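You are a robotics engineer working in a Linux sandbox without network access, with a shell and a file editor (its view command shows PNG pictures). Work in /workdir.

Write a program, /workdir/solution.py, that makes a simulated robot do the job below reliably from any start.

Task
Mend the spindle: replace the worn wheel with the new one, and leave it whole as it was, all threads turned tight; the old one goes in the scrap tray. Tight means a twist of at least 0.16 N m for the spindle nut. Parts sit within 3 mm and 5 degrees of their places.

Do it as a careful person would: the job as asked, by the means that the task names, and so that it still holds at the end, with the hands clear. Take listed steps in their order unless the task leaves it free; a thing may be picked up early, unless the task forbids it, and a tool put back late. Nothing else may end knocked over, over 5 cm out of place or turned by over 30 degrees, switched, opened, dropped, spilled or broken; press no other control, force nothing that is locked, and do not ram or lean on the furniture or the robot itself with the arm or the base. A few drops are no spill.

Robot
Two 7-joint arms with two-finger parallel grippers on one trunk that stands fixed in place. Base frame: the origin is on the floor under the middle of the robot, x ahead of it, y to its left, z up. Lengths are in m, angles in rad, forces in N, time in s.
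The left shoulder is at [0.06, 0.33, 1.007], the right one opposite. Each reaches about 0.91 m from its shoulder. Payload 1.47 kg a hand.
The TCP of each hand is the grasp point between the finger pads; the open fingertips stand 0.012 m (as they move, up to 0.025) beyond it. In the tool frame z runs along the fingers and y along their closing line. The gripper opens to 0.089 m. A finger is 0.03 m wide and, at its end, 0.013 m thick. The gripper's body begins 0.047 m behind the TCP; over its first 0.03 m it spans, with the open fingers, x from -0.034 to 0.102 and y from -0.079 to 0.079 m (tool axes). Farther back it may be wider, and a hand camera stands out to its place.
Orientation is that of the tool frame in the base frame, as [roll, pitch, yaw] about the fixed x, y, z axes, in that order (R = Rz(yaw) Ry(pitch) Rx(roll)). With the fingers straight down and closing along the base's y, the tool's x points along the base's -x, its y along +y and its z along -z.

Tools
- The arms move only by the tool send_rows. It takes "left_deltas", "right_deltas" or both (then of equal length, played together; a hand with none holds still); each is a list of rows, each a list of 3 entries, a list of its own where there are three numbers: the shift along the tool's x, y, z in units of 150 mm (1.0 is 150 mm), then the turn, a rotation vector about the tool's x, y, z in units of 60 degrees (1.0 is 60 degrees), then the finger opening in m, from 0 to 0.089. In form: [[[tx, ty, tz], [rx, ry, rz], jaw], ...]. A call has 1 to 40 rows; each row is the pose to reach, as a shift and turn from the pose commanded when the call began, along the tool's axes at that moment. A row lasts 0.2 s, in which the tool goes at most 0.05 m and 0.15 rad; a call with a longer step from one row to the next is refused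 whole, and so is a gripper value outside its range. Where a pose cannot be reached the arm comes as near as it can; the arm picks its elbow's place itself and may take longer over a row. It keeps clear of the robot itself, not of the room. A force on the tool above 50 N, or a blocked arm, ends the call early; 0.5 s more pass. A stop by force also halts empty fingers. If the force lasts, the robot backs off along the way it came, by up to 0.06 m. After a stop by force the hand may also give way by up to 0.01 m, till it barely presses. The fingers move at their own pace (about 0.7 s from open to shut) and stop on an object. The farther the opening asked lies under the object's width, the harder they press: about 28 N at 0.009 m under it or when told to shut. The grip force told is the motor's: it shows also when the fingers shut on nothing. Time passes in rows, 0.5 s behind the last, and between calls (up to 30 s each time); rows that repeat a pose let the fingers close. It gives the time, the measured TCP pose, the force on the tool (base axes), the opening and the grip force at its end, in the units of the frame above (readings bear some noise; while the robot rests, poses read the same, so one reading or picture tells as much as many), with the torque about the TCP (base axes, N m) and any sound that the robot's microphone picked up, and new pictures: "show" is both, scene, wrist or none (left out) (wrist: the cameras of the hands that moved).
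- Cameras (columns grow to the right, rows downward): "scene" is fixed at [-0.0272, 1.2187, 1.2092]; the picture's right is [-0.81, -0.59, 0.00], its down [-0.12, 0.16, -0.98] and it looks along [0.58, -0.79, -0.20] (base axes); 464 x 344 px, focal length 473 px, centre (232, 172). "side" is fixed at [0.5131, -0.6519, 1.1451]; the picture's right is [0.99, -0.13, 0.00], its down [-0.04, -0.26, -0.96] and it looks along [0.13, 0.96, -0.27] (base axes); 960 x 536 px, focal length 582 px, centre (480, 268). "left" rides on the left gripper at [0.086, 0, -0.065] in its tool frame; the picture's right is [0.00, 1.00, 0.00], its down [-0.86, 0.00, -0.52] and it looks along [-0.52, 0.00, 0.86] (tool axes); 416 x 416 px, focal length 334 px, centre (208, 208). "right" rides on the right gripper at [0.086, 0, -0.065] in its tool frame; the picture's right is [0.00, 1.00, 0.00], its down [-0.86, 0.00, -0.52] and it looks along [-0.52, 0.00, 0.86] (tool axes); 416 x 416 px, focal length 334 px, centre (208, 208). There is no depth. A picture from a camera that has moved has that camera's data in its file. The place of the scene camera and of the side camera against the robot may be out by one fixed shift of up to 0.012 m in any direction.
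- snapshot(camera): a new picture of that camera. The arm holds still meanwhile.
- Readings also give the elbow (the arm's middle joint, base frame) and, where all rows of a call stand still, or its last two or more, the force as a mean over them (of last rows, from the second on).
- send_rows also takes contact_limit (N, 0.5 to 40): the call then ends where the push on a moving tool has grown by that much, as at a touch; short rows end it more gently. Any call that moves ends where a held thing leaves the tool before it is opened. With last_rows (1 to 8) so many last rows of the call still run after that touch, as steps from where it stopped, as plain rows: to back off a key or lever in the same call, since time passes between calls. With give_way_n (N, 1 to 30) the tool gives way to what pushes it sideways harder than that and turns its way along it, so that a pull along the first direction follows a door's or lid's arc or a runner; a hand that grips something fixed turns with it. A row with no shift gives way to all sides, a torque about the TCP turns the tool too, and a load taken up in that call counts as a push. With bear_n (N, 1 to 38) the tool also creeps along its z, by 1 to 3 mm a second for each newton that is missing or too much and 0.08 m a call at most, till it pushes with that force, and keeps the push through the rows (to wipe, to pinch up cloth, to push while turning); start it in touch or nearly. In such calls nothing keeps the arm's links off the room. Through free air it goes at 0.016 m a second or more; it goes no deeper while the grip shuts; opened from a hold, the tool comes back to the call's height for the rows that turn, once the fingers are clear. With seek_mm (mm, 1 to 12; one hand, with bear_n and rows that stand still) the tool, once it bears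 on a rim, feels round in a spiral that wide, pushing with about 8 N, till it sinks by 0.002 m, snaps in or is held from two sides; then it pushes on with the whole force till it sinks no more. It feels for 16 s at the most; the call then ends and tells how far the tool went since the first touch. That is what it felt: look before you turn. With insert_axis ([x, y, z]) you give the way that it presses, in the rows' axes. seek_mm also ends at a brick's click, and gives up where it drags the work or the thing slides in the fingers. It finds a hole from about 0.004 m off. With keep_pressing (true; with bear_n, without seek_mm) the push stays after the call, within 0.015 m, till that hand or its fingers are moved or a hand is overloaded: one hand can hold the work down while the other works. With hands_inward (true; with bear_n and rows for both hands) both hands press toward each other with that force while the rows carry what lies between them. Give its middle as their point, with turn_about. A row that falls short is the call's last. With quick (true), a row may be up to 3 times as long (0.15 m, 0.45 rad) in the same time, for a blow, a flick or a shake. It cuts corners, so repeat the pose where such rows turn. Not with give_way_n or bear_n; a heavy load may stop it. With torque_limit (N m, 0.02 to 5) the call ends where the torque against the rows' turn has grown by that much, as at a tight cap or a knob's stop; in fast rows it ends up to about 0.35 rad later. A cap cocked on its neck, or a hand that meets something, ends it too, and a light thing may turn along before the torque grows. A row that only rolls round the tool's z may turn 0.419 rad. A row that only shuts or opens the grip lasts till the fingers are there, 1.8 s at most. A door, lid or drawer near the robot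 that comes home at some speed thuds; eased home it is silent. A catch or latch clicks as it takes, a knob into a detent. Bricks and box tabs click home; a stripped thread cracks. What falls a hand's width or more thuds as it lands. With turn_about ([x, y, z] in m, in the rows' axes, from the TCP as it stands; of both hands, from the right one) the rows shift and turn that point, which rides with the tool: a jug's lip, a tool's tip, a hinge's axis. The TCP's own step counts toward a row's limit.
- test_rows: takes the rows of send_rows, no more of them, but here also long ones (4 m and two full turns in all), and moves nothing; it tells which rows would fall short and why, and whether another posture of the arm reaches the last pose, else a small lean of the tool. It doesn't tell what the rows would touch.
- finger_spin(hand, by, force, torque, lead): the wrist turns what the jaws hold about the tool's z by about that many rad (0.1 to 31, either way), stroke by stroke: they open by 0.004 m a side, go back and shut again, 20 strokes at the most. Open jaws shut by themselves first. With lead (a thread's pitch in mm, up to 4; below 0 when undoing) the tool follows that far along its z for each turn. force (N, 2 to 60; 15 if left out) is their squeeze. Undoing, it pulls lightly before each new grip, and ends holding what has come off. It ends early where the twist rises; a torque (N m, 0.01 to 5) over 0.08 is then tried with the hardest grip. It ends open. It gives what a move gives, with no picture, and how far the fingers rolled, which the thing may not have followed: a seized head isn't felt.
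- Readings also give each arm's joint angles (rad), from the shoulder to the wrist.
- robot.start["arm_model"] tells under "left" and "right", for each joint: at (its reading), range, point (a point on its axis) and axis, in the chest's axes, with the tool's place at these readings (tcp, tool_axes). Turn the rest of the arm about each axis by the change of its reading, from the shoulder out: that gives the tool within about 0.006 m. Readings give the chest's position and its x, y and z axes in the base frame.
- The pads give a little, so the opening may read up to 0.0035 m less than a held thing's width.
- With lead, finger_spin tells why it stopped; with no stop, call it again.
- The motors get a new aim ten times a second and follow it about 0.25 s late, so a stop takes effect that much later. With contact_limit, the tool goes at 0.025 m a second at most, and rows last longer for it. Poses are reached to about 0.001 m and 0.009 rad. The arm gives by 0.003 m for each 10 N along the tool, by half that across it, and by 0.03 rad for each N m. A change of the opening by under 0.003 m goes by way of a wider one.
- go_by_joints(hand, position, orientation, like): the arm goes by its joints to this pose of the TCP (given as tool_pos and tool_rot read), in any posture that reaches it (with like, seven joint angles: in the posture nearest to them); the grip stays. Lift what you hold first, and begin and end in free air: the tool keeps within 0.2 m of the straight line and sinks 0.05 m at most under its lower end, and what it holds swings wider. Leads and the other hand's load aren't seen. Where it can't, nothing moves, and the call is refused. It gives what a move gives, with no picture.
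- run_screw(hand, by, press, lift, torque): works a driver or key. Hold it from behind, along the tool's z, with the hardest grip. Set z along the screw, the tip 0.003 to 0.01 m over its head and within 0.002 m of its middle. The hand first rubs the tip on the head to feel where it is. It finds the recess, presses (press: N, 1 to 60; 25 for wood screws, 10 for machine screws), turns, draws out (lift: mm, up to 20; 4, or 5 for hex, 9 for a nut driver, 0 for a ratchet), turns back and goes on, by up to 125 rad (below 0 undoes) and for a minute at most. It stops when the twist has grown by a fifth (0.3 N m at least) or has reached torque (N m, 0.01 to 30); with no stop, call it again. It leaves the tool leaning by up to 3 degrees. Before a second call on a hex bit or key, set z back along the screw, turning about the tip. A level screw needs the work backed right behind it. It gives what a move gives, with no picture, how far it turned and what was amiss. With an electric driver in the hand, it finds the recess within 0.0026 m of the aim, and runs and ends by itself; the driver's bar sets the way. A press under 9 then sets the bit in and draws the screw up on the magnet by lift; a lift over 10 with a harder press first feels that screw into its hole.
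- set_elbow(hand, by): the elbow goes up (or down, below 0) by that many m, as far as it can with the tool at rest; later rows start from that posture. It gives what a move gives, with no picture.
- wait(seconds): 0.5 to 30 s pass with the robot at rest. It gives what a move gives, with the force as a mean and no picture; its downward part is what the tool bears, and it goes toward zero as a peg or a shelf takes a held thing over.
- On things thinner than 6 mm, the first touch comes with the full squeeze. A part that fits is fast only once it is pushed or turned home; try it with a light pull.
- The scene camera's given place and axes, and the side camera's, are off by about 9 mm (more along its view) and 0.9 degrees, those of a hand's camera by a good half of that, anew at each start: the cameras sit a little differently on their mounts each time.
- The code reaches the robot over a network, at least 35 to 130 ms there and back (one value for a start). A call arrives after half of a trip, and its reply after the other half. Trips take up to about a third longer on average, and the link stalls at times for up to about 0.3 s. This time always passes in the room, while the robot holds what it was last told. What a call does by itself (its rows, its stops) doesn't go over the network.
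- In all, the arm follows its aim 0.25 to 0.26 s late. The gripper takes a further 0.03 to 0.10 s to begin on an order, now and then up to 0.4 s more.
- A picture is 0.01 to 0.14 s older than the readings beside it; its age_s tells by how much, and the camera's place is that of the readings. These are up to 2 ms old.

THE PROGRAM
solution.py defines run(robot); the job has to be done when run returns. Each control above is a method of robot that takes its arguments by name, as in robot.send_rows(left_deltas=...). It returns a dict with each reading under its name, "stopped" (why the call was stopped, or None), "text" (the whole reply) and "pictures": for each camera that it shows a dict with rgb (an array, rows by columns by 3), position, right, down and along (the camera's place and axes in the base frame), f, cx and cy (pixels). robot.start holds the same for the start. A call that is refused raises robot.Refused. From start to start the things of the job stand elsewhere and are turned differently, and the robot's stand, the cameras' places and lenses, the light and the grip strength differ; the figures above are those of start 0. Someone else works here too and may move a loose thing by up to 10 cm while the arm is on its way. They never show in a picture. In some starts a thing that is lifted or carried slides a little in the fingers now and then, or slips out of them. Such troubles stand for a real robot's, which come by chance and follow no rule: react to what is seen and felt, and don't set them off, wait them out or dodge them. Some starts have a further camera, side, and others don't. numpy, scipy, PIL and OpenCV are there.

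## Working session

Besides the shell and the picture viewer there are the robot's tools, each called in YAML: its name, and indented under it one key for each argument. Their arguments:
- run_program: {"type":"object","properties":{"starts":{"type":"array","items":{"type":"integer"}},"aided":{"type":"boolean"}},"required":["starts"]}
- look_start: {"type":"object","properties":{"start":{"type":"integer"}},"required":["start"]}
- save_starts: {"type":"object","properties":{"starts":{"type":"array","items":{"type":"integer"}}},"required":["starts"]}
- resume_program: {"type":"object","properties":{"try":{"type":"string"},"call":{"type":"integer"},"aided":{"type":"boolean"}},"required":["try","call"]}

Start 0 reads:
clock: 0.0
left_tool_pos: [0.4074, 0.3315, 1.1992]
left_tool_rot: [-3.141, 0.0, -3.141]
left_force: [-1.1, 0.5, 0.6]
left_moment: [-0.01, 0.0, 0.0]
left_width: 0.0886
left_grip_force: 0.0
left_joint angles: [1.672, -0.864, -0.789, 1.641, -0.667, 2.082, -2.416]
left_elbow: [0.1181, 0.5236, 1.225]
right_tool_pos: [0.3907, -0.0263, 1.1932]
right_tool_rot: [-3.14, 0.002, 3.14]
right_force: [0.2, -1.0, 0.8]
right_moment: [-0.02, 0.01, 0.0]
right_width: 0.0888
right_grip_force: 0.0
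right_joint angles: [0.51, -0.009, 0.23, 1.396, 0.002, 1.754, -2.402]
right_elbow: [0.0979, -0.2967, 1.2972]
chest position: [-0.0005, -0.0, 1.0068]
chest axes: [[1.0, 0.0, 0.0], [0.0, 1.0, 0.0], [0.0, 0.0, 1.0]]
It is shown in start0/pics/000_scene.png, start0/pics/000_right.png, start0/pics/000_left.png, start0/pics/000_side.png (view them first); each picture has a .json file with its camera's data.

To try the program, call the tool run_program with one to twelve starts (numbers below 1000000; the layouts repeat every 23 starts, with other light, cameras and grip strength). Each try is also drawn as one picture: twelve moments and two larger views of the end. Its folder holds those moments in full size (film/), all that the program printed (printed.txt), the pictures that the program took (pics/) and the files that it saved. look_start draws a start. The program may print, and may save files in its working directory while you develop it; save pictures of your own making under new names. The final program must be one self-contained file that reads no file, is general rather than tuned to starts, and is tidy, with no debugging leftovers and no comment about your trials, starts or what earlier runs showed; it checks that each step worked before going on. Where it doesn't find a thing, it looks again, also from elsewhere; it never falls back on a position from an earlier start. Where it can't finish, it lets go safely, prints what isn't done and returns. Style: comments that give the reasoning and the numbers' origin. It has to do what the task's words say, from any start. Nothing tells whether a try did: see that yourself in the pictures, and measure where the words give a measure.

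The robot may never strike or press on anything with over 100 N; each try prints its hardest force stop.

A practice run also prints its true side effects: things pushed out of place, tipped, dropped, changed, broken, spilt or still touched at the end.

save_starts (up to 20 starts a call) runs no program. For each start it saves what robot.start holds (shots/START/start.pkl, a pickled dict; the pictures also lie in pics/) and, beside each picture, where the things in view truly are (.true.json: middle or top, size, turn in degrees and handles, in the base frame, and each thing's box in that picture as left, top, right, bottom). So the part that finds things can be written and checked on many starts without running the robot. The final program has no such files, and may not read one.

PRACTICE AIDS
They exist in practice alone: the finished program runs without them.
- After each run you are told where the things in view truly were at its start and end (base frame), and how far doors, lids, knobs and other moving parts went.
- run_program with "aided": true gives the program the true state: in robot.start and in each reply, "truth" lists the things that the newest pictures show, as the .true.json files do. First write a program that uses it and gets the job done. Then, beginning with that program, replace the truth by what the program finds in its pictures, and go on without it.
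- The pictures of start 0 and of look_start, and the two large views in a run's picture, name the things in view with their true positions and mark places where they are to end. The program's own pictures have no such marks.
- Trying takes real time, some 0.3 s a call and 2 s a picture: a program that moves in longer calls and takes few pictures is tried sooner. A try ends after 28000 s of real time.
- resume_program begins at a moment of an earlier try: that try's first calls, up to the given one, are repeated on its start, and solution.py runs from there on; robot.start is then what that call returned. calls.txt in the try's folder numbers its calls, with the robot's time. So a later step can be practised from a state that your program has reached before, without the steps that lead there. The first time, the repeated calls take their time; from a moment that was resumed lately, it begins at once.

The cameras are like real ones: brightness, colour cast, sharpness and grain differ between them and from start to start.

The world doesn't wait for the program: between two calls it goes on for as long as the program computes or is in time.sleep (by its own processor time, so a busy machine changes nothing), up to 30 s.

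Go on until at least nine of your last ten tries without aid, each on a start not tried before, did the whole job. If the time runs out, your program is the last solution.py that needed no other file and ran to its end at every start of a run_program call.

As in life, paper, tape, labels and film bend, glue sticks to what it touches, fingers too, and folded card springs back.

```bash
cd /workdir; ls -laR . | head -50; cat start0/pics/*.json; nproc; free -g; python3 -V
```

```text
.:
total 16
drwxr-xr-x  4 agent agent 4096 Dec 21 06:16 .
drwxr-xr-x 22 root  root  4096 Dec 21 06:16 ..
drwxr-xr-x  2 agent agent 4096 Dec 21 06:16 pics
drwxr-xr-x  3 agent agent 4096 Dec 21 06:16 start0

./pics:
total 8
drwxr-xr-x 2 agent agent 4096 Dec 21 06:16 .
drwxr-xr-x 4 agent agent 4096 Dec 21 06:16 ..

./start0:
total 12
drwxr-xr-x 3 agent agent 4096 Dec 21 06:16 .
drwxr-xr-x 4 agent agent 4096 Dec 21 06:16 ..
drwxr-xr-x 2 agent agent 4096 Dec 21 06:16 pics

./start0/pics:
total 1320
drwxr-xr-x 2 agent agent   4096 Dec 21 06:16 .
drwxr-xr-x 3 agent agent   4096 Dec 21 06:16 ..
-rw-r--r-- 1 agent agent    195 Jan  1  1970 000_left.json
-rw-r--r-- 1 agent agent 210641 Jan  1  1970 000_left.png
-rw-r--r-- 1 agent agent    195 Jan  1  1970 000_right.json
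-rw-r--r-- 1 agent agent 212587 Jan  1  1970 000_right.png
-rw-r--r-- 1 agent agent    200 Jan  1  1970 000_scene.json
-rw-r--r-- 1 agent agent 242170 Jan  1  1970 000_scene.png
-rw-r--r-- 1 agent agent    196 Jan  1  1970 000_side.json
-rw-r--r-- 1 agent agent 653153 Jan  1  1970 000_side.png
{"position": [0.321, 0.3323, 1.2634], "right": [-0.0014, 1.0, -0.001], "down": [0.8567, 0.0018, 0.5158], "along": [0.5158, -0.0001, -0.8567], "f": 334.0, "cx": 208.0, "cy": 208.0, "age_s": 0.034}{"position": [0.304, -0.0286, 1.2577], "right": [-0.0008, 1.0, 0.0008], "down": [0.8561, 0.0002, 0.5167], "along": [0.5167, 0.0011, -0.8561], "f": 334.0, "cx": 208.0, "cy": 208.0, "age_s": 0.014}{"position": [-0.0272, 1.2187, 1.2092], "right": [-0.8051, -0.5931, 0.0], "down": [-0.1214, 0.1648, -0.9788], "along": [0.5805, -0.7881, -0.2047], "f": 472.6, "cx": 232.0, "cy": 172.0, "age_s": 0.077}{"position": [0.5131, -0.6519, 1.1451], "right": [0.9913, -0.1317, 0.0], "down": [-0.035, -0.2636, -0.964], "along": [0.127, 0.9556, -0.2659], "f": 582.5, "cx": 480.0, "cy": 268.0, "age_s": 0.042}2
               total        used        free      shared  buff/cache   available
Mem:               3           0           3           0           0           3
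Swap:              0           0           0
Python 3.13.15
```

View /workdir/start0/pics/000_scene.png

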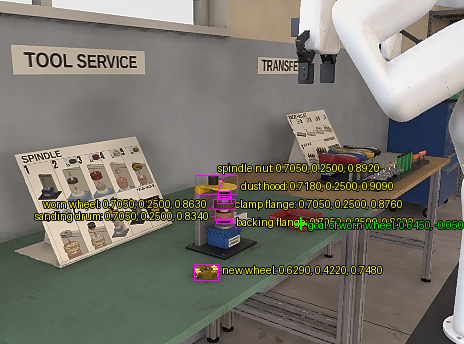

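View /workdir/start0/pics/000_side.png

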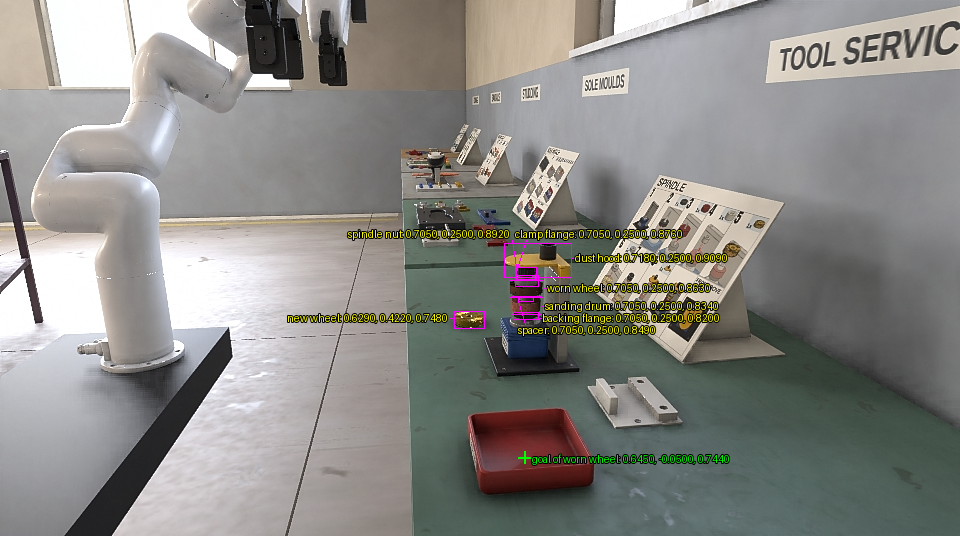

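View /workdir/start0/pics/000_right.png

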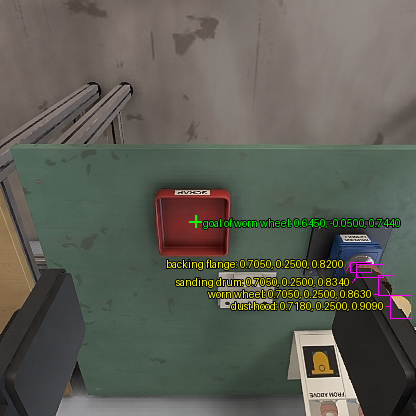

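View /workdir/start0/pics/000_left.png

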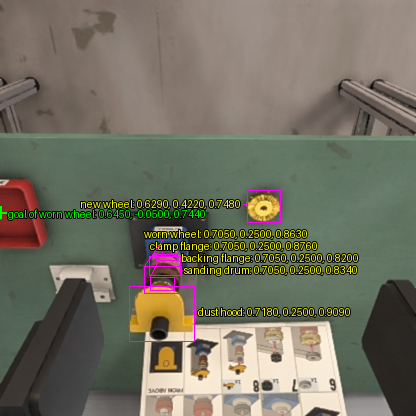

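save_starts:
  starts: [0,1,2,3,4,5,6,7,8,9,10,11,12,13,14,15,16,17,18,19]

```text
shots/0: start.pkl, pics/000_scene.true.json, pics/000_right.true.json, pics/000_left.true.json, pics/000_side.true.json
shots/1: start.pkl, pics/000_scene.true.json, pics/000_right.true.json, pics/000_left.true.json, pics/000_side.true.json
shots/2: start.pkl, pics/000_scene.true.json, pics/000_right.true.json, pics/000_left.true.json, pics/000_side.true.json
shots/3: start.pkl, pics/000_scene.true.json, pics/000_right.true.json, pics/000_left.true.json, pics/000_side.true.json
shots/4: start.pkl, pics/000_scene.true.json, pics/000_right.true.json, pics/000_left.true.json, pics/000_side.true.json
shots/5: start.pkl, pics/000_scene.true.json, pics/000_right.true.json, pics/000_left.true.json, pics/000_side.true.json
shots/6: start.pkl, pics/000_scene.true.json, pics/000_right.true.json, pics/000_left.true.json, pics/000_side.true.json
shots/7: start.pkl, pics/000_scene.true.json, pics/000_right.true.json, pics/000_left.true.json, pics/000_side.true.json
shots/8: start.pkl, pics/000_scene.true.json, pics/000_right.true.json, pics/000_left.true.json, pics/000_side.true.json
shots/9: start.pkl, pics/000_scene.true.json, pics/000_right.true.json, pics/000_left.true.json, pics/000_side.true.json
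shots/10: start.pkl, pics/000_scene.true.json, pics/000_right.true.json, pics/000_left.true.json, pics/000_side.true.json
shots/11: start.pkl, pics/000_scene.true.json, pics/000_right.true.json, pics/000_left.true.json, pics/000_side.true.json
shots/12: start.pkl, pics/000_scene.true.json, pics/000_right.true.json, pics/000_left.true.json, pics/000_side.true.json
shots/13: start.pkl, pics/000_scene.true.json, pics/000_right.true.json, pics/000_left.true.json, pics/000_side.true.json
shots/14: start.pkl, pics/000_scene.true.json, pics/000_right.true.json, pics/000_left.true.json, pics/000_side.true.json
shots/15: start.pkl, pics/000_scene.true.json, pics/000_right.true.json, pics/000_left.true.json, pics/000_side.true.json
shots/16: start.pkl, pics/000_scene.true.json, pics/000_right.true.json, pics/000_left.true.json, pics/000_side.true.json
shots/17: start.pkl, pics/000_scene.true.json, pics/000_right.true.json, pics/000_left.true.json, pics/000_side.true.json
shots/18: start.pkl, pics/000_scene.true.json, pics/000_right.true.json, pics/000_left.true.json, pics/000_side.true.json
shots/19: start.pkl, pics/000_scene.true.json, pics/000_right.true.json, pics/000_left.true.json, pics/000_side.true.json
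```

save_starts:
  starts: [20,21,22]

```text
shots/20: start.pkl, pics/000_scene.true.json, pics/000_right.true.json, pics/000_left.true.json, pics/000_side.true.json
shots/21: start.pkl, pics/000_scene.true.json, pics/000_right.true.json, pics/000_left.true.json, pics/000_side.true.json
shots/22: start.pkl, pics/000_scene.true.json, pics/000_right.true.json, pics/000_left.true.json, pics/000_side.true.json
```

```bash
cd /workdir; ls shots/0 shots/0/pics; for f in shots/0/pics/*.true.json; do echo $f; cat $f; echo; done; python3 -c "
import pickle
s=pickle.load(open('shots/0/start.pkl','rb'))
for k,v in s.items():
    if k=='pictures':
        for c,p in v.items(): print(c,{a:(b.shape if a=='rgb' else b) for a,b in p.items()})
    else: print(k,repr(v))
"
```

```text
shots/0:
pics
start.pkl

shots/0/pics:
000_left.json
000_left.png
000_left.true.json
000_right.json
000_right.png
000_right.true.json
000_scene.json
000_scene.png
000_scene.true.json
000_side.json
000_side.png
000_side.true.json
shots/0/pics/000_left.true.json
{"time_s": 0.0, "things": [{"name": "backing flange", "centre": [0.705, 0.25, 0.82], "size": [0.042, 0.042, 0.01], "yaw": -90.0, "tilt": 0, "foot_top_z": [0.815, 0.825], "box": [156, 254, 177, 260]}, {"name": "sanding drum", "centre": [0.705, 0.25, 0.834], "size": [0.05, 0.05, 0.018], "yaw": -90.0, "tilt": 0, "foot_top_z": [0.825, 0.843], "box": [149, 256, 180, 275]}, {"name": "spacer", "centre": [0.705, 0.25, 0.849], "size": [0.024, 0.024, 0.012], "yaw": -90.0, "tilt": 0, "foot_top_z": [0.843, 0.855]}, {"name": "new wheel", "centre": [0.629, 0.422, 0.748], "size": [0.058, 0.058, 0.016], "yaw": 120.0, "tilt": 0, "foot_top_z": [0.74, 0.756], "box": [247, 190, 280, 222]}, {"name": "clamp flange", "centre": [0.705, 0.25, 0.876], "size": [0.038, 0.038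, 0.01], "yaw": -90.0, "tilt": 0, "foot_top_z": [0.871, 0.881], "box": [150, 277, 174, 290]}, {"name": "spindle nut", "centre": [0.705, 0.25, 0.892], "size": [0.032, 0.032, 0.02], "yaw": -90.0, "tilt": 0, "foot_top_z": [0.882, 0.902]}, {"name": "dust hood", "centre": [0.718, 0.25, 0.909], "size": [0.1, 0.097, 0.054], "yaw": -90.0, "tilt": 0, "foot_top_z": [0.882, 0.936], "box": [129, 286, 194, 341]}, {"name": "worn wheel", "centre": [0.705, 0.25, 0.863], "size": [0.058, 0.058, 0.016], "yaw": -90.0, "tilt": 0, "foot_top_z": [0.855, 0.871], "box": [144, 266, 181, 293]}, {"name": "scrap", "top": [0.645, -0.05, 0.744], "size": [0.122, 0.122], "yaw": -90.0}]}
shots/0/pics/000_right.true.json
{"time_s": 0.0, "things": [{"name": "backing flange", "centre": [0.705, 0.25, 0.82], "size": [0.042, 0.042, 0.01], "yaw": -90.0, "tilt": 0, "foot_top_z": [0.815, 0.825], "box": [350, 262, 371, 272]}, {"name": "sanding drum", "centre": [0.705, 0.25, 0.834], "size": [0.05, 0.05, 0.018], "yaw": -90.0, "tilt": 0, "foot_top_z": [0.825, 0.843], "box": [356, 264, 383, 277]}, {"name": "spacer", "centre": [0.705, 0.25, 0.849], "size": [0.024, 0.024, 0.012], "yaw": -90.0, "tilt": 0, "foot_top_z": [0.843, 0.855]}, {"name": "new wheel", "centre": [0.629, 0.422, 0.748], "size": [0.058, 0.058, 0.016], "yaw": 120.0, "tilt": 0, "foot_top_z": [0.74, 0.756]}, {"name": "clamp flange", "centre": [0.705, 0.25, 0.876], "size": [0.038, 0.038, 0.01], "yaw": -90.0, "tilt": 0, "foot_top_z": [0.871, 0.881]}, {"name": "spindle nut", "centre": [0.705, 0.25, 0.892], "size": [0.032, 0.032, 0.02], "yaw": -90.0, "tilt": 0, "foot_top_z": [0.882, 0.902]}, {"name": "dust hood", "centre": [0.718, 0.25, 0.909], "size": [0.1, 0.097, 0.054], "yaw": -90.0, "tilt": 0, "foot_top_z": [0.882, 0.936], "box": [390, 295, 411, 318]}, {"name":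 "worn wheel", "centre": [0.705, 0.25, 0.863], "size": [0.058, 0.058, 0.016], "yaw": -90.0, "tilt": 0, "foot_top_z": [0.855, 0.871], "box": [378, 275, 393, 295]}, {"name": "scrap", "top": [0.645, -0.05, 0.744], "size": [0.122, 0.122], "yaw": -90.0}]}
shots/0/pics/000_scene.true.json
{"time_s": 0.0, "things": [{"name": "backing flange", "centre": [0.705, 0.25, 0.82], "size": [0.042, 0.042, 0.01], "yaw": -90.0, "tilt": 0, "foot_top_z": [0.815, 0.825], "box": [216, 219, 232, 223]}, {"name": "sanding drum", "centre": [0.705, 0.25, 0.834], "size": [0.05, 0.05, 0.018], "yaw": -90.0, "tilt": 0, "foot_top_z": [0.825, 0.843], "box": [215, 209, 233, 220]}, {"name": "spacer", "centre": [0.705, 0.25, 0.849], "size": [0.024, 0.024, 0.012], "yaw": -90.0, "tilt": 0, "foot_top_z": [0.843, 0.855]}, {"name": "new wheel", "centre": [0.629, 0.422, 0.748], "size": [0.058, 0.058, 0.016], "yaw": 120.0, "tilt": 0, "foot_top_z": [0.74, 0.756], "box": [194, 264, 218, 280]}, {"name": "clamp flange", "centre": [0.705, 0.25, 0.876], "size": [0.038, 0.038, 0.01], "yaw": -90.0, "tilt": 0, "foot_top_z": [0.871, 0.881], "box": [217, 196, 231, 203]}, {"name": "spindle nut", "centre": [0.705, 0.25, 0.892], "size": [0.032, 0.032, 0.02], "yaw": -90.0, "tilt": 0, "foot_top_z": [0.882, 0.902], "box": [218, 191, 230, 198]}, {"name": "dust hood", "centre": [0.718, 0.25, 0.909], "size": [0.1, 0.097, 0.054], "yaw": -90.0, "tilt": 0, "foot_top_z": [0.882, 0.936], "box": [195, 175, 237, 194]}, {"name": "worn wheel", "centre": [0.705, 0.25, 0.863], "size": [0.058, 0.058, 0.016], "yaw": -90.0, "tilt": 0, "foot_top_z": [0.855, 0.871], "box": [213, 199, 235, 209]}, {"name": "scrap", "top": [0.645, -0.05, 0.744], "size": [0.122, 0.122], "yaw": -90.0}]}
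shots/0/pics/000_side.true.json
{"time_s": 0.0, "things": [{"name": "backing flange", "centre": [0.705, 0.25, 0.82], "size": [0.042, 0.042, 0.01], "yaw": -90.0, "tilt": 0, "foot_top_z": [0.815, 0.825], "box": [513, 312, 538, 319]}, {"name": "sanding drum", "centre": [0.705, 0.25, 0.834], "size": [0.05, 0.05, 0.018], "yaw": -90.0, "tilt": 0, "foot_top_z": [0.825, 0.843], "box": [511, 296, 541, 314]}, {"name": "spacer", "centre": [0.705, 0.25, 0.849], "size": [0.024, 0.024, 0.012], "yaw": -90.0, "tilt": 0, "foot_top_z": [0.843, 0.855], "box": [518, 296, 533, 301]}, {"name": "new wheel", "centre": [0.629, 0.422, 0.748], "size": [0.058, 0.058, 0.016], "yaw": 120.0, "tilt": 0, "foot_top_z": [0.74, 0.756], "box": [454, 311, 484, 328]}, {"name": "clamp flange", "centre": [0.705, 0.25, 0.876], "size": [0.038, 0.038, 0.01], "yaw": -90.0, "tilt": 0, "foot_top_z": [0.871, 0.881], "box": [515, 275, 538, 286]}, {"name": "spindle nut", "centre": [0.705, 0.25, 0.892], "size": [0.032, 0.032, 0.02], "yaw": -90.0, "tilt": 0, "foot_top_z": [0.882, 0.902], "box": [516, 267, 536, 279]}, {"name": "dust hood", "centre": [0.718, 0.25, 0.909], "size": [0.1, 0.097, 0.054], "yaw": -90.0, "tilt": 0, "foot_top_z": [0.882, 0.936], "box": [504, 243, 571, 277]}, {"name": "worn wheel", "centre": [0.705, 0.25, 0.863], "size": [0.058, 0.058, 0.016], "yaw": -90.0, "tilt": 0, "foot_top_z": [0.855, 0.871], "box": [509, 280, 543, 297]}, {"name": "scrap", "top": [0.645, -0.05, 0.744], "size": [0.122, 0.122], "yaw": -90.0}]}
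stopped None
text 'clock: 0.0\nleft_tool_pos: [0.4074, 0.3315, 1.1992]\nleft_tool_rot: [-3.141, 0.0, -3.141]\nleft_force: [-1.1, 0.5, 0.6]\nleft_moment: [-0.01, 0.0, 0.0]\nleft_width: 0.0886\nleft_grip_force: 0.0\nleft_joint angles: [1.672, -0.864, -0.789, 1.641, -0.667, 2.082, -2.416]\nleft_elbow: [0.1181, 0.5236, 1.225]\nright_tool_pos: [0.3907, -0.0263, 1.1932]\nright_tool_rot: [-3.14, 0.002, 3.14]\nright_force: [0.2, -1.0, 0.8]\nright_moment: [-0.02, 0.01, 0.0]\nright_width: 0.0888\nright_grip_force: 0.0\nright_joint angles: [0.51, -0.009, 0.23, 1.396, 0.002, 1.754, -2.402]\nright_elbow: [0.0979, -0.2967, 1.2972]\nchest position: [-0.0005, -0.0, 1.0068]\nchest axes: [[1.0, 0.0, 0.0], [0.0, 1.0, 0.0], [0.0, 0.0, 1.0]]'
clock 0.0
left_tool_pos [0.4074, 0.3315, 1.1992]
left_tool_rot [-3.141, 0.0, -3.141]
left_force [-1.1, 0.5, 0.6]
left_moment [-0.01, 0.0, 0.0]
left_width 0.0886
left_grip_force 0.0
left_joint angles [1.672, -0.864, -0.789, 1.641, -0.667, 2.082, -2.416]
left_elbow [0.1181, 0.5236, 1.225]
right_tool_pos [0.3907, -0.0263, 1.1932]
right_tool_rot [-3.14, 0.002, 3.14]
right_force [0.2, -1.0, 0.8]
right_moment [-0.02, 0.01, 0.0]
right_width 0.0888
right_grip_force 0.0
right_joint angles [0.51, -0.009, 0.23, 1.396, 0.002, 1.754, -2.402]
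right_elbow [0.0979, -0.2967, 1.2972]
chest position [-0.0005, -0.0, 1.0068]
chest axes [[1.0, 0.0, 0.0], [0.0, 1.0, 0.0], [0.0, 0.0, 1.0]]
scene {'position': array([-0.0272,  1.2187,  1.2092]), 'right': array([-0.8051, -0.5931,  0.    ]), 'down': array([-0.1214,  0.1648, -0.9788]), 'along': array([ 0.5805, -0.7881, -0.2047]), 'f': 472.6, 'cx': 232.0, 'cy': 172.0, 'age_s': 0.077, 'rgb': (344, 464, 3)}
right {'position': array([ 0.304 , -0.0286,  1.2577]), 'right': array([-8.e-04,  1.e+00,  8.e-04]), 'down': array([8.561e-01, 2.000e-04, 5.167e-01]), 'along': array([ 0.5167,  0.0011, -0.8561]), 'f': 334.0, 'cx': 208.0, 'cy': 208.0, 'age_s': 0.014, 'rgb': (416, 416, 3)}
left {'position': array([0.321 , 0.3323, 1.2634]), 'right': array([-0.0014,  1.    , -0.001 ]), 'down': array([0.8567, 0.0018, 0.5158]), 'along': array([ 5.158e-01, -1.000e-04, -8.567e-01]), 'f': 334.0, 'cx': 208.0, 'cy': 208.0, 'age_s': 0.034, 'rgb': (416, 416, 3)}
side {'position': array([ 0.5131, -0.6519,  1.1451]), 'right': array([ 0.9913, -0.1317,  0.    ]), 'down': array([-0.035 , -0.2636, -0.964 ]), 'along': array([ 0.127 ,  0.9556, -0.2659]), 'f': 582.5, 'cx': 480.0, 'cy': 268.0, 'age_s': 0.042, 'rgb': (536, 960, 3)}
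```

```bash
cd /workdir; python3 -c "
import pickle,json,glob
for i in range(23):
    s=pickle.load(open(f'shots/{i}/start.pkl','rb'))
    T={}
    for f in glob.glob(f'shots/{i}/pics/*.true.json'):
        for t in json.load(open(f))['things']: T[t['name']]=t
    print('---',i,list(s['pictures']),s['left_tool_pos'],s['right_tool_pos'],s['chest position'], [k for k in s if 'arm' in k])
    for n,t in sorted(T.items(),key=lambda x:x[1].get('centre',[0,0,0])[2]):
        print('   ',n,t.get('centre',t.get('top')),t['size'],t['yaw'],t.get('foot_top_z'), {k:v for k,v in t.items() if k not in ('name','centre','top','size','yaw','tilt','foot_top_z','box')} or '')
"
```

```text
--- 0 ['scene', 'right', 'left', 'side'] [0.4074, 0.3315, 1.1992] [0.3907, -0.0263, 1.1932] [-0.0005, -0.0, 1.0068] []
    scrap [0.645, -0.05, 0.744] [0.122, 0.122] -90.0 None 
    new wheel [0.629, 0.422, 0.748] [0.058, 0.058, 0.016] 120.0 [0.74, 0.756] 
    backing flange [0.705, 0.25, 0.82] [0.042, 0.042, 0.01] -90.0 [0.815, 0.825] 
    sanding drum [0.705, 0.25, 0.834] [0.05, 0.05, 0.018] -90.0 [0.825, 0.843] 
    spacer [0.705, 0.25, 0.849] [0.024, 0.024, 0.012] -90.0 [0.843, 0.855] 
    worn wheel [0.705, 0.25, 0.863] [0.058, 0.058, 0.016] -90.0 [0.855, 0.871] 
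    clamp flange [0.705, 0.25, 0.876] [0.038, 0.038, 0.01] -90.0 [0.871, 0.881] 
    spindle nut [0.705, 0.25, 0.892] [0.032, 0.032, 0.02] -90.0 [0.882, 0.902] 
    dust hood [0.718, 0.25, 0.909] [0.1, 0.097, 0.054] -90.0 [0.882, 0.936] 
--- 1 ['scene', 'right', 'left', 'side'] [0.3295, 0.2122, 1.1812] [0.3747, -0.111, 1.1877] [0.0004, -0.0002, 1.0062] []
    scrap [0.645, -0.1, 0.744] [0.122, 0.122] -90.0 None 
    new wheel [0.62, 0.335, 0.748] [0.058, 0.058, 0.016] -51.0 [0.74, 0.756] 
    backing flange [0.705, 0.2, 0.82] [0.042, 0.042, 0.01] -90.0 [0.815, 0.825] 
    sanding drum [0.705, 0.2, 0.834] [0.05, 0.05, 0.018] -90.0 [0.825, 0.843] 
    spacer [0.705, 0.2, 0.849] [0.024, 0.024, 0.012] -90.0 [0.843, 0.855] 
    worn wheel [0.705, 0.2, 0.863] [0.058, 0.058, 0.016] -90.0 [0.855, 0.871] 
    clamp flange [0.705, 0.2, 0.876] [0.038, 0.038, 0.01] -90.0 [0.871, 0.881] 
    spindle nut [0.705, 0.2, 0.892] [0.032, 0.032, 0.02] -90.0 [0.882, 0.902] 
    dust hood [0.718, 0.2, 0.909] [0.1, 0.097, 0.054] -90.0 [0.882, 0.936] 
--- 2 ['scene', 'right', 'left', 'side'] [0.2963, 0.2546, 1.212] [0.4609, -0.0457, 1.1256] [-0.0001, 0.0014, 1.0079] []
    scrap [0.645, -0.1, 0.744] [0.122, 0.122] -90.0 None 
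    new wheel [0.738, 0.378, 0.748] [0.058, 0.058, 0.016] -133.0 [0.74, 0.756] 
    scrap tray [0.645, -0.1, 0.755] [0.13, 0.13, 0.03] -90.0 [0.74, 0.77] 
    backing flange [0.705, 0.2, 0.82] [0.042, 0.042, 0.01] -90.0 [0.815, 0.825] 
    sanding drum [0.705, 0.2, 0.834] [0.05, 0.05, 0.018] -90.0 [0.825, 0.843] 
    spacer [0.705, 0.2, 0.849] [0.024, 0.024, 0.012] -90.0 [0.843, 0.855] 
    worn wheel [0.705, 0.2, 0.863] [0.058, 0.058, 0.016] -90.0 [0.855, 0.871] 
    clamp flange [0.705, 0.2, 0.876] [0.038, 0.038, 0.01] -90.0 [0.871, 0.881] 
    spindle nut [0.705, 0.2, 0.892] [0.032, 0.032, 0.02] -90.0 [0.882, 0.902] 
    dust hood [0.718, 0.2, 0.909] [0.1, 0.097, 0.054] -90.0 [0.882, 0.936] 
--- 3 ['scene', 'right', 'left', 'side'] [0.3193, 0.2282, 1.2182] [0.3838, -0.0761, 1.2106] [0.0002, 0.0004, 1.0085] []
    scrap [0.645, -0.05, 0.744] [0.122, 0.122] -90.0 None 
    new wheel [0.629, 0.395, 0.748] [0.058, 0.058, 0.016] 121.0 [0.74, 0.756] 
    backing flange [0.705, 0.25, 0.82] [0.042, 0.042, 0.01] -90.0 [0.815, 0.825] 
    sanding drum [0.705, 0.25, 0.834] [0.05, 0.05, 0.018] -90.0 [0.825, 0.843] 
    spacer [0.705, 0.25, 0.849] [0.024, 0.024, 0.012] -90.0 [0.843, 0.855] 
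    worn wheel [0.705, 0.25, 0.863] [0.058, 0.058, 0.016] -90.0 [0.855, 0.871] 
    clamp flange [0.705, 0.25, 0.876] [0.038, 0.038, 0.01] -90.0 [0.871, 0.881] 
    spindle nut [0.705, 0.25, 0.892] [0.032, 0.032, 0.02] -90.0 [0.882, 0.902] 
    dust hood [0.718, 0.25, 0.909] [0.1, 0.097, 0.054] -90.0 [0.882, 0.936] 
--- 4 ['scene', 'right', 'left', 'side'] [0.3388, 0.1966, 1.1803] [0.3833, -0.0798, 1.1111] [0.0008, -0.0001, 1.0069] []
    scrap [0.645, -0.1, 0.744] [0.122, 0.122] -90.0 None 
    new wheel [0.624, 0.365, 0.748] [0.058, 0.058, 0.016] 7.0 [0.74, 0.756] 
    scrap tray [0.645, -0.1, 0.755] [0.13, 0.13, 0.03] -90.0 [0.74, 0.77] 
    backing flange [0.705, 0.2, 0.82] [0.042, 0.042, 0.01] -90.0 [0.815, 0.825] 
    sanding drum [0.705, 0.2, 0.834] [0.05, 0.05, 0.018] -90.0 [0.825, 0.843] 
    spacer [0.705, 0.2, 0.849] [0.024, 0.024, 0.012] -90.0 [0.843, 0.855] 
    worn wheel [0.705, 0.2, 0.863] [0.058, 0.058, 0.016] -90.0 [0.855, 0.871] 
    clamp flange [0.705, 0.2, 0.876] [0.038, 0.038, 0.01] -90.0 [0.871, 0.881] 
    spindle nut [0.705, 0.2, 0.892] [0.032, 0.032, 0.02] -90.0 [0.882, 0.902] 
    dust hood [0.718, 0.2, 0.909] [0.1, 0.097, 0.054] -90.0 [0.882, 0.936] 
--- 5 ['scene', 'right', 'left', 'side'] [0.3169, -0.0431, 1.1536] [0.3327, -0.4194, 1.1288] [-0.0008, -0.0004, 1.0074] []
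    scrap [0.456, -0.456, 0.744] [0.122, 0.122] -135.0 None 
    new wheel [0.863, -0.062, 0.748] [0.058, 0.058, 0.016] 102.0 [0.74, 0.756] 
    scrap tray [0.456, -0.456, 0.755] [0.13, 0.13, 0.03] -135.0 [0.74, 0.77] 
    backing flange [0.711, -0.286, 0.82] [0.042, 0.042, 0.01] -135.0 [0.815, 0.825] 
    sanding drum [0.711, -0.286, 0.834] [0.05, 0.05, 0.018] -135.0 [0.825, 0.843] 
    spacer [0.711, -0.286, 0.849] [0.024, 0.024, 0.012] -135.0 [0.843, 0.855] 
    worn wheel [0.711, -0.286, 0.863] [0.058, 0.058, 0.016] -135.0 [0.855, 0.871] 
    clamp flange [0.711, -0.286, 0.876] [0.038, 0.038, 0.01] -135.0 [0.871, 0.881] 
    spindle nut [0.711, -0.286, 0.892] [0.032, 0.032, 0.02] -135.0 [0.882, 0.902] 
    dust hood [0.72, -0.295, 0.909] [0.1, 0.097, 0.054] -135.0 [0.882, 0.936] 
--- 6 ['scene', 'right', 'left', 'side'] [0.2988, 0.2537, 1.1735] [0.3192, -0.0246, 1.2058] [0.0001, 0.0004, 1.0073] []
    scrap [0.645, -0.05, 0.744] [0.122, 0.122] -90.0 None 
    new wheel [0.586, 0.352, 0.748] [0.058, 0.058, 0.016] -52.0 [0.74, 0.756] 
    backing flange [0.705, 0.25, 0.82] [0.042, 0.042, 0.01] -90.0 [0.815, 0.825] 
    sanding drum [0.705, 0.25, 0.834] [0.05, 0.05, 0.018] -90.0 [0.825, 0.843] 
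    spacer [0.705, 0.25, 0.849] [0.024, 0.024, 0.012] -90.0 [0.843, 0.855] 
    worn wheel [0.705, 0.25, 0.863] [0.058, 0.058, 0.016] -90.0 [0.855, 0.871] 
    clamp flange [0.705, 0.25, 0.876] [0.038, 0.038, 0.01] -90.0 [0.871, 0.881] 
    spindle nut [0.705, 0.25, 0.892] [0.032, 0.032, 0.02] -90.0 [0.882, 0.902] 
    dust hood [0.718, 0.25, 0.909] [0.1, 0.097, 0.054] -90.0 [0.882, 0.936] 
--- 7 ['scene', 'right', 'left', 'side'] [0.3, 0.2501, 1.1841] [0.3199, -0.0298, 1.2089] [0.0001, -0.0008, 1.0062] []
    scrap [0.645, -0.1, 0.744] [0.122, 0.122] -90.0 None 
    new wheel [0.676, 0.416, 0.748] [0.058, 0.058, 0.016] 100.0 [0.74, 0.756] 
    backing flange [0.705, 0.2, 0.82] [0.042, 0.042, 0.01] -90.0 [0.815, 0.825] 
    sanding drum [0.705, 0.2, 0.834] [0.05, 0.05, 0.018] -90.0 [0.825, 0.843] 
    spacer [0.705, 0.2, 0.849] [0.024, 0.024, 0.012] -90.0 [0.843, 0.855] 
    worn wheel [0.705, 0.2, 0.863] [0.058, 0.058, 0.016] -90.0 [0.855, 0.871] 
    clamp flange [0.705, 0.2, 0.876] [0.038, 0.038, 0.01] -90.0 [0.871, 0.881] 
    spindle nut [0.705, 0.2, 0.892] [0.032, 0.032, 0.02] -90.0 [0.882, 0.902] 
    dust hood [0.718, 0.2, 0.909] [0.1, 0.097, 0.054] -90.0 [0.882, 0.936] 
--- 8 ['scene', 'right', 'left', 'side'] [0.3058, 0.2433, 1.1589] [0.3821, -0.0866, 1.1897] [0.0001, -0.0002, 1.0071] []
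    scrap [0.645, -0.1, 0.744] [0.122, 0.122] -90.0 None 
    new wheel [0.766, 0.427, 0.748] [0.058, 0.058, 0.016] -118.0 [0.74, 0.756] 
    backing flange [0.705, 0.2, 0.82] [0.042, 0.042, 0.01] -90.0 [0.815, 0.825] 
    sanding drum [0.705, 0.2, 0.834] [0.05, 0.05, 0.018] -90.0 [0.825, 0.843] 
    spacer [0.705, 0.2, 0.849] [0.024, 0.024, 0.012] -90.0 [0.843, 0.855] 
    worn wheel [0.705, 0.2, 0.863] [0.058, 0.058, 0.016] -90.0 [0.855, 0.871] 
    clamp flange [0.705, 0.2, 0.876] [0.038, 0.038, 0.01] -90.0 [0.871, 0.881] 
    spindle nut [0.705, 0.2, 0.892] [0.032, 0.032, 0.02] -90.0 [0.882, 0.902] 
    dust hood [0.718, 0.2, 0.909] [0.1, 0.097, 0.054] -90.0 [0.882, 0.936] 
--- 9 ['scene', 'right', 'left', 'side'] [0.3371, 0.1979, 1.1732] [0.3805, -0.0948, 1.1147] [-0.0001, 0.0, 1.0076] []
    scrap [0.645, -0.1, 0.744] [0.122, 0.122] -90.0 None 
    new wheel [0.697, 0.379, 0.748] [0.058, 0.058, 0.016] 87.0 [0.74, 0.756] 
    backing flange [0.705, 0.2, 0.82] [0.042, 0.042, 0.01] -90.0 [0.815, 0.825] 
    sanding drum [0.705, 0.2, 0.834] [0.05, 0.05, 0.018] -90.0 [0.825, 0.843] 
    spacer [0.705, 0.2, 0.849] [0.024, 0.024, 0.012] -90.0 [0.843, 0.855] 
    worn wheel [0.705, 0.2, 0.863] [0.058, 0.058, 0.016] -90.0 [0.855, 0.871] 
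    clamp flange [0.705, 0.2, 0.876] [0.038, 0.038, 0.01] -90.0 [0.871, 0.881] 
    spindle nut [0.705, 0.2, 0.892] [0.032, 0.032, 0.02] -90.0 [0.882, 0.902] 
    dust hood [0.718, 0.2, 0.909] [0.1, 0.097, 0.054] -90.0 [0.882, 0.936] 
--- 10 ['scene', 'right', 'left', 'side'] [0.3773, 0.266, 1.1194] [0.3766, -0.1065, 1.1557] [-0.0001, -0.0005, 1.0064] []
    scrap [0.645, -0.1, 0.744] [0.122, 0.122] -90.0 None 
    new wheel [0.666, 0.455, 0.748] [0.058, 0.058, 0.016] -49.0 [0.74, 0.756] 
    backing flange [0.705, 0.2, 0.82] [0.042, 0.042, 0.01] -90.0 [0.815, 0.825] 
    sanding drum [0.705, 0.2, 0.834] [0.05, 0.05, 0.018] -90.0 [0.825, 0.843] 
    spacer [0.705, 0.2, 0.849] [0.024, 0.024, 0.012] -90.0 [0.843, 0.855] 
    worn wheel [0.705, 0.2, 0.863] [0.058, 0.058, 0.016] -90.0 [0.855, 0.871] 
    clamp flange [0.705, 0.2, 0.876] [0.038, 0.038, 0.01] -90.0 [0.871, 0.881] 
    spindle nut [0.705, 0.2, 0.892] [0.032, 0.032, 0.02] -90.0 [0.882, 0.902] 
    dust hood [0.718, 0.2, 0.909] [0.1, 0.097, 0.054] -90.0 [0.882, 0.936] 
--- 11 ['scene', 'right', 'left', 'side'] [0.3327, 0.2071, 1.2192] [0.3772, -0.1064, 1.1237] [0.0, 0.0005, 1.0065] []
    scrap [0.645, -0.1, 0.744] [0.122, 0.122] -90.0 None 
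    new wheel [0.581, 0.342, 0.748] [0.058, 0.058, 0.016] 21.0 [0.74, 0.756] 
    backing flange [0.705, 0.2, 0.82] [0.042, 0.042, 0.01] -90.0 [0.815, 0.825] 
    sanding drum [0.705, 0.2, 0.834] [0.05, 0.05, 0.018] -90.0 [0.825, 0.843] 
    spacer [0.705, 0.2, 0.849] [0.024, 0.024, 0.012] -90.0 [0.843, 0.855] 
    worn wheel [0.705, 0.2, 0.863] [0.058, 0.058, 0.016] -90.0 [0.855, 0.871] 
    clamp flange [0.705, 0.2, 0.876] [0.038, 0.038, 0.01] -90.0 [0.871, 0.881] 
    spindle nut [0.705, 0.2, 0.892] [0.032, 0.032, 0.02] -90.0 [0.882, 0.902] 
    dust hood [0.718, 0.2, 0.909] [0.1, 0.097, 0.054] -90.0 [0.882, 0.936] 
--- 12 ['scene', 'right', 'left', 'side'] [0.3913, 0.3537, 1.1245] [0.318, -0.0369, 1.155] [-0.0006, -0.0009, 1.0065] []
    scrap [0.645, -0.05, 0.744] [0.122, 0.122] -90.0 None 
    new wheel [0.698, 0.395, 0.748] [0.058, 0.058, 0.016] -24.0 [0.74, 0.756] 
    backing flange [0.705, 0.25, 0.82] [0.042, 0.042, 0.01] -90.0 [0.815, 0.825] 
    sanding drum [0.705, 0.25, 0.834] [0.05, 0.05, 0.018] -90.0 [0.825, 0.843] 
    worn wheel [0.705, 0.25, 0.863] [0.058, 0.058, 0.016] -90.0 [0.855, 0.871] 
    clamp flange [0.705, 0.25, 0.876] [0.038, 0.038, 0.01] -90.0 [0.871, 0.881] 
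    spindle nut [0.705, 0.25, 0.892] [0.032, 0.032, 0.02] -90.0 [0.882, 0.902] 
    dust hood [0.718, 0.25, 0.909] [0.1, 0.097, 0.054] -90.0 [0.882, 0.936] 
--- 13 ['scene', 'right', 'left', 'side'] [0.3914, -0.0255, 1.0905] [0.3645, -0.4611, 1.1268] [-0.0, -0.0, 1.0066] []
    scrap [0.456, -0.456, 0.744] [0.122, 0.122] -135.0 None 
    new wheel [0.882, -0.285, 0.748] [0.058, 0.058, 0.016] -138.0 [0.74, 0.756] 
    scrap tray [0.456, -0.456, 0.755] [0.13, 0.13, 0.03] -135.0 [0.74, 0.77] 
    backing flange [0.711, -0.286, 0.82] [0.042, 0.042, 0.01] -135.0 [0.815, 0.825] 
    sanding drum [0.711, -0.286, 0.834] [0.05, 0.05, 0.018] -135.0 [0.825, 0.843] 
    worn wheel [0.711, -0.286, 0.863] [0.058, 0.058, 0.016] -135.0 [0.855, 0.871] 
    clamp flange [0.711, -0.286, 0.876] [0.038, 0.038, 0.01] -135.0 [0.871, 0.881] 
    spindle nut [0.711, -0.286, 0.892] [0.032, 0.032, 0.02] -135.0 [0.882, 0.902] 
    dust hood [0.72, -0.295, 0.909] [0.1, 0.097, 0.054] -135.0 [0.882, 0.936] 
--- 14 ['scene', 'right', 'left', 'side'] [0.3339, 0.2043, 1.1974] [0.3765, -0.1069, 1.1826] [0.0005, 0.0001, 1.0072] []
    scrap [0.645, -0.1, 0.744] [0.122, 0.122] -90.0 None 
    new wheel [0.671, 0.435, 0.748] [0.058, 0.058, 0.016] -62.0 [0.74, 0.756] 
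    backing flange [0.705, 0.2, 0.82] [0.042, 0.042, 0.01] -90.0 [0.815, 0.825] 
    sanding drum [0.705, 0.2, 0.834] [0.05, 0.05, 0.018] -90.0 [0.825, 0.843] 
    spacer [0.705, 0.2, 0.849] [0.024, 0.024, 0.012] -90.0 [0.843, 0.855] 
    worn wheel [0.705, 0.2, 0.863] [0.058, 0.058, 0.016] -90.0 [0.855, 0.871] 
    clamp flange [0.705, 0.2, 0.876] [0.038, 0.038, 0.01] -90.0 [0.871, 0.881] 
    spindle nut [0.705, 0.2, 0.892] [0.032, 0.032, 0.02] -90.0 [0.882, 0.902] 
    dust hood [0.718, 0.2, 0.909] [0.1, 0.097, 0.054] -90.0 [0.882, 0.936] 
--- 15 ['scene', 'right', 'left', 'side'] [0.3574, 0.2943, 1.1472] [0.3811, -0.0916, 1.1814] [-0.0004, 0.0011, 1.0069] []
    scrap [0.645, -0.1, 0.744] [0.122, 0.122] -90.0 None 
    new wheel [0.774, 0.328, 0.748] [0.058, 0.058, 0.016] 131.0 [0.74, 0.756] 
    backing flange [0.705, 0.2, 0.82] [0.042, 0.042, 0.01] -90.0 [0.815, 0.825] 
    sanding drum [0.705, 0.2, 0.834] [0.05, 0.05, 0.018] -90.0 [0.825, 0.843] 
    spacer [0.705, 0.2, 0.849] [0.024, 0.024, 0.012] -90.0 [0.843, 0.855] 
    worn wheel [0.705, 0.2, 0.863] [0.058, 0.058, 0.016] -90.0 [0.855, 0.871] 
    clamp flange [0.705, 0.2, 0.876] [0.038, 0.038, 0.01] -90.0 [0.871, 0.881] 
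    spindle nut [0.705, 0.2, 0.892] [0.032, 0.032, 0.02] -90.0 [0.882, 0.902] 
    dust hood [0.718, 0.2, 0.909] [0.1, 0.097, 0.054] -90.0 [0.882, 0.936] 
--- 16 ['scene', 'right', 'left', 'side'] [0.3959, 0.2399, 1.1122] [0.3887, -0.0533, 1.2046] [-0.0006, -0.0008, 1.0061] []
    scrap [0.645, -0.1, 0.744] [0.122, 0.122] -90.0 None 
    new wheel [0.683, 0.343, 0.748] [0.058, 0.058, 0.016] 145.0 [0.74, 0.756] 
    backing flange [0.705, 0.2, 0.82] [0.042, 0.042, 0.01] -90.0 [0.815, 0.825] 
    sanding drum [0.705, 0.2, 0.834] [0.05, 0.05, 0.018] -90.0 [0.825, 0.843] 
    spacer [0.705, 0.2, 0.849] [0.024, 0.024, 0.012] -90.0 [0.843, 0.855] 
    worn wheel [0.705, 0.2, 0.863] [0.058, 0.058, 0.016] -90.0 [0.855, 0.871] 
    clamp flange [0.705, 0.2, 0.876] [0.038, 0.038, 0.01] -90.0 [0.871, 0.881] 
    spindle nut [0.705, 0.2, 0.892] [0.032, 0.032, 0.02] -90.0 [0.882, 0.902] 
    dust hood [0.718, 0.2, 0.909] [0.1, 0.097, 0.054] -90.0 [0.882, 0.936] 
--- 17 ['scene', 'right', 'left', 'side'] [0.3129, 0.2348, 1.184] [0.3786, -0.1003, 1.1651] [0.0, -0.0006, 1.0065] []
    scrap [0.645, -0.1, 0.744] [0.122, 0.122] -90.0 None 
    new wheel [0.612, 0.408, 0.748] [0.058, 0.058, 0.016] 44.0 [0.74, 0.756] 
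    backing flange [0.705, 0.2, 0.82] [0.042, 0.042, 0.01] -90.0 [0.815, 0.825] 
    sanding drum [0.705, 0.2, 0.834] [0.05, 0.05, 0.018] -90.0 [0.825, 0.843] 
    spacer [0.705, 0.2, 0.849] [0.024, 0.024, 0.012] -90.0 [0.843, 0.855] 
    worn wheel [0.705, 0.2, 0.863] [0.058, 0.058, 0.016] -90.0 [0.855, 0.871] 
    clamp flange [0.705, 0.2, 0.876] [0.038, 0.038, 0.01] -90.0 [0.871, 0.881] 
    spindle nut [0.705, 0.2, 0.892] [0.032, 0.032, 0.02] -90.0 [0.882, 0.902] 
    dust hood [0.718, 0.2, 0.909] [0.1, 0.097, 0.054] -90.0 [0.882, 0.936] 
--- 18 ['scene', 'right', 'left', 'side'] [0.3152, 0.2324, 1.2037] [0.3179, -0.0351, 1.1426] [-0.0005, 0.0005, 1.0064] []
    scrap [0.645, -0.1, 0.744] [0.122, 0.122] -90.0 None 
    new wheel [0.732, 0.376, 0.748] [0.058, 0.058, 0.016] 71.0 [0.74, 0.756] 
    backing flange [0.705, 0.2, 0.82] [0.042, 0.042, 0.01] -90.0 [0.815, 0.825] 
    sanding drum [0.705, 0.2, 0.834] [0.05, 0.05, 0.018] -90.0 [0.825, 0.843] 
    spacer [0.705, 0.2, 0.849] [0.024, 0.024, 0.012] -90.0 [0.843, 0.855] 
    worn wheel [0.705, 0.2, 0.863] [0.058, 0.058, 0.016] -90.0 [0.855, 0.871] 
    clamp flange [0.705, 0.2, 0.876] [0.038, 0.038, 0.01] -90.0 [0.871, 0.881] 
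    spindle nut [0.705, 0.2, 0.892] [0.032, 0.032, 0.02] -90.0 [0.882, 0.902] 
    dust hood [0.718, 0.2, 0.909] [0.1, 0.097, 0.054] -90.0 [0.882, 0.936] 
--- 19 ['scene', 'right', 'left', 'side'] [0.3225, 0.2219, 1.1502] [0.3768, -0.1055, 1.1759] [-0.0006, 0.0006, 1.0067] []
    scrap [0.645, -0.1, 0.744] [0.122, 0.122] -90.0 None 
    new wheel [0.597, 0.427, 0.748] [0.058, 0.058, 0.016] 162.0 [0.74, 0.756] 
    backing flange [0.705, 0.2, 0.82] [0.042, 0.042, 0.01] -90.0 [0.815, 0.825] 
    sanding drum [0.705, 0.2, 0.834] [0.05, 0.05, 0.018] -90.0 [0.825, 0.843] 
    spacer [0.705, 0.2, 0.849] [0.024, 0.024, 0.012] -90.0 [0.843, 0.855] 
    worn wheel [0.705, 0.2, 0.863] [0.058, 0.058, 0.016] -90.0 [0.855, 0.871] 
    clamp flange [0.705, 0.2, 0.876] [0.038, 0.038, 0.01] -90.0 [0.871, 0.881] 
    spindle nut [0.705, 0.2, 0.892] [0.032, 0.032, 0.02] -90.0 [0.882, 0.902] 
    dust hood [0.718, 0.2, 0.909] [0.1, 0.097, 0.054] -90.0 [0.882, 0.936] 
--- 20 ['scene', 'right', 'left', 'side'] [0.3981, 0.3158, 1.1958] [0.3182, -0.0405, 1.1727] [-0.0001, -0.0002, 1.0064] []
    scrap [0.645, -0.1, 0.744] [0.122, 0.122] -90.0 None 
    new wheel [0.657, 0.435, 0.748] [0.058, 0.058, 0.016] -27.0 [0.74, 0.756] 
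    backing flange [0.705, 0.2, 0.82] [0.042, 0.042, 0.01] -90.0 [0.815, 0.825] 
    sanding drum [0.705, 0.2, 0.834] [0.05, 0.05, 0.018] -90.0 [0.825, 0.843] 
    spacer [0.705, 0.2, 0.849] [0.024, 0.024, 0.012] -90.0 [0.843, 0.855] 
    worn wheel [0.705, 0.2, 0.863] [0.058, 0.058, 0.016] -90.0 [0.855, 0.871] 
    clamp flange [0.705, 0.2, 0.876] [0.038, 0.038, 0.01] -90.0 [0.871, 0.881] 
    spindle nut [0.705, 0.2, 0.892] [0.032, 0.032, 0.02] -90.0 [0.882, 0.902] 
    dust hood [0.718, 0.2, 0.909] [0.1, 0.097, 0.054] -90.0 [0.882, 0.936] 
--- 21 ['scene', 'right', 'left', 'side'] [0.3312, 0.2053, 1.1905] [0.3773, -0.1052, 1.1571] [-0.0001, -0.0001, 1.0067] []
    scrap [0.645, -0.1, 0.744] [0.122, 0.122] -90.0 None 
    new wheel [0.57, 0.269, 0.748] [0.058, 0.058, 0.016] -81.0 [0.74, 0.756] 
    backing flange [0.705, 0.2, 0.82] [0.042, 0.042, 0.01] -90.0 [0.815, 0.825] 
    sanding drum [0.705, 0.2, 0.834] [0.05, 0.05, 0.018] -90.0 [0.825, 0.843] 
    spacer [0.705, 0.2, 0.849] [0.024, 0.024, 0.012] -90.0 [0.843, 0.855] 
    worn wheel [0.705, 0.2, 0.863] [0.058, 0.058, 0.016] -90.0 [0.855, 0.871] 
    clamp flange [0.705, 0.2, 0.876] [0.038, 0.038, 0.01] -90.0 [0.871, 0.881] 
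    spindle nut [0.705, 0.2, 0.892] [0.032, 0.032, 0.02] -90.0 [0.882, 0.902] 
    dust hood [0.718, 0.2, 0.909] [0.1, 0.097, 0.054] -90.0 [0.882, 0.936] 
--- 22 ['scene', 'right', 'left', 'side'] [0.367, 0.2831, 1.1251] [0.3908, -0.0323, 1.1915] [-0.0005, -0.0003, 1.0067] []
    scrap [0.645, -0.05, 0.744] [0.122, 0.122] -90.0 None 
    new wheel [0.657, 0.113, 0.748] [0.058, 0.058, 0.016] -159.0 [0.74, 0.756] 
    backing flange [0.705, 0.25, 0.82] [0.042, 0.042, 0.01] -90.0 [0.815, 0.825] 
    sanding drum [0.705, 0.25, 0.834] [0.05, 0.05, 0.018] -90.0 [0.825, 0.843] 
    worn wheel [0.705, 0.25, 0.863] [0.058, 0.058, 0.016] -90.0 [0.855, 0.871] 
    clamp flange [0.705, 0.25, 0.876] [0.038, 0.038, 0.01] -90.0 [0.871, 0.881] 
    spindle nut [0.705, 0.25, 0.892] [0.032, 0.032, 0.02] -90.0 [0.882, 0.902] 
    dust hood [0.718, 0.25, 0.909] [0.1, 0.097, 0.054] -90.0 [0.882, 0.936] 
```

```bash
cd /workdir; mkdir -p v; python3 -c "
from PIL import Image
import numpy as np
def sheet(cam,ids,name,cols,sc=1):
    ims=[Image.open(f'shots/{i}/pics/000_{cam}.png').convert('RGB') for i in ids]
    w=max(i.size[0] for i in ims);h=max(i.size[1] for i in ims)
    S=Image.new('RGB',(w*cols,h*((len(ims)+cols-1)//cols)))
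    for k,im in enumerate(ims): S.paste(im,((k%cols)*w,(k//cols)*h))
    S=S.resize((int(S.size[0]*sc),int(S.size[1]*sc)),Image.LANCZOS)
    S.save('v/'+name+'.png')
sheet('left',range(12),'l0',4)
sheet('left',range(12,23),'l1',4)
sheet('side',[1,2,5,13,21,22],'s0',2)
im=Image.open('shots/0/pics/000_side.png').crop((440,160,800,440)).resize((1440,1120),Image.LANCZOS);im.save('v/a.png')
"
```

```text
(no output)
```

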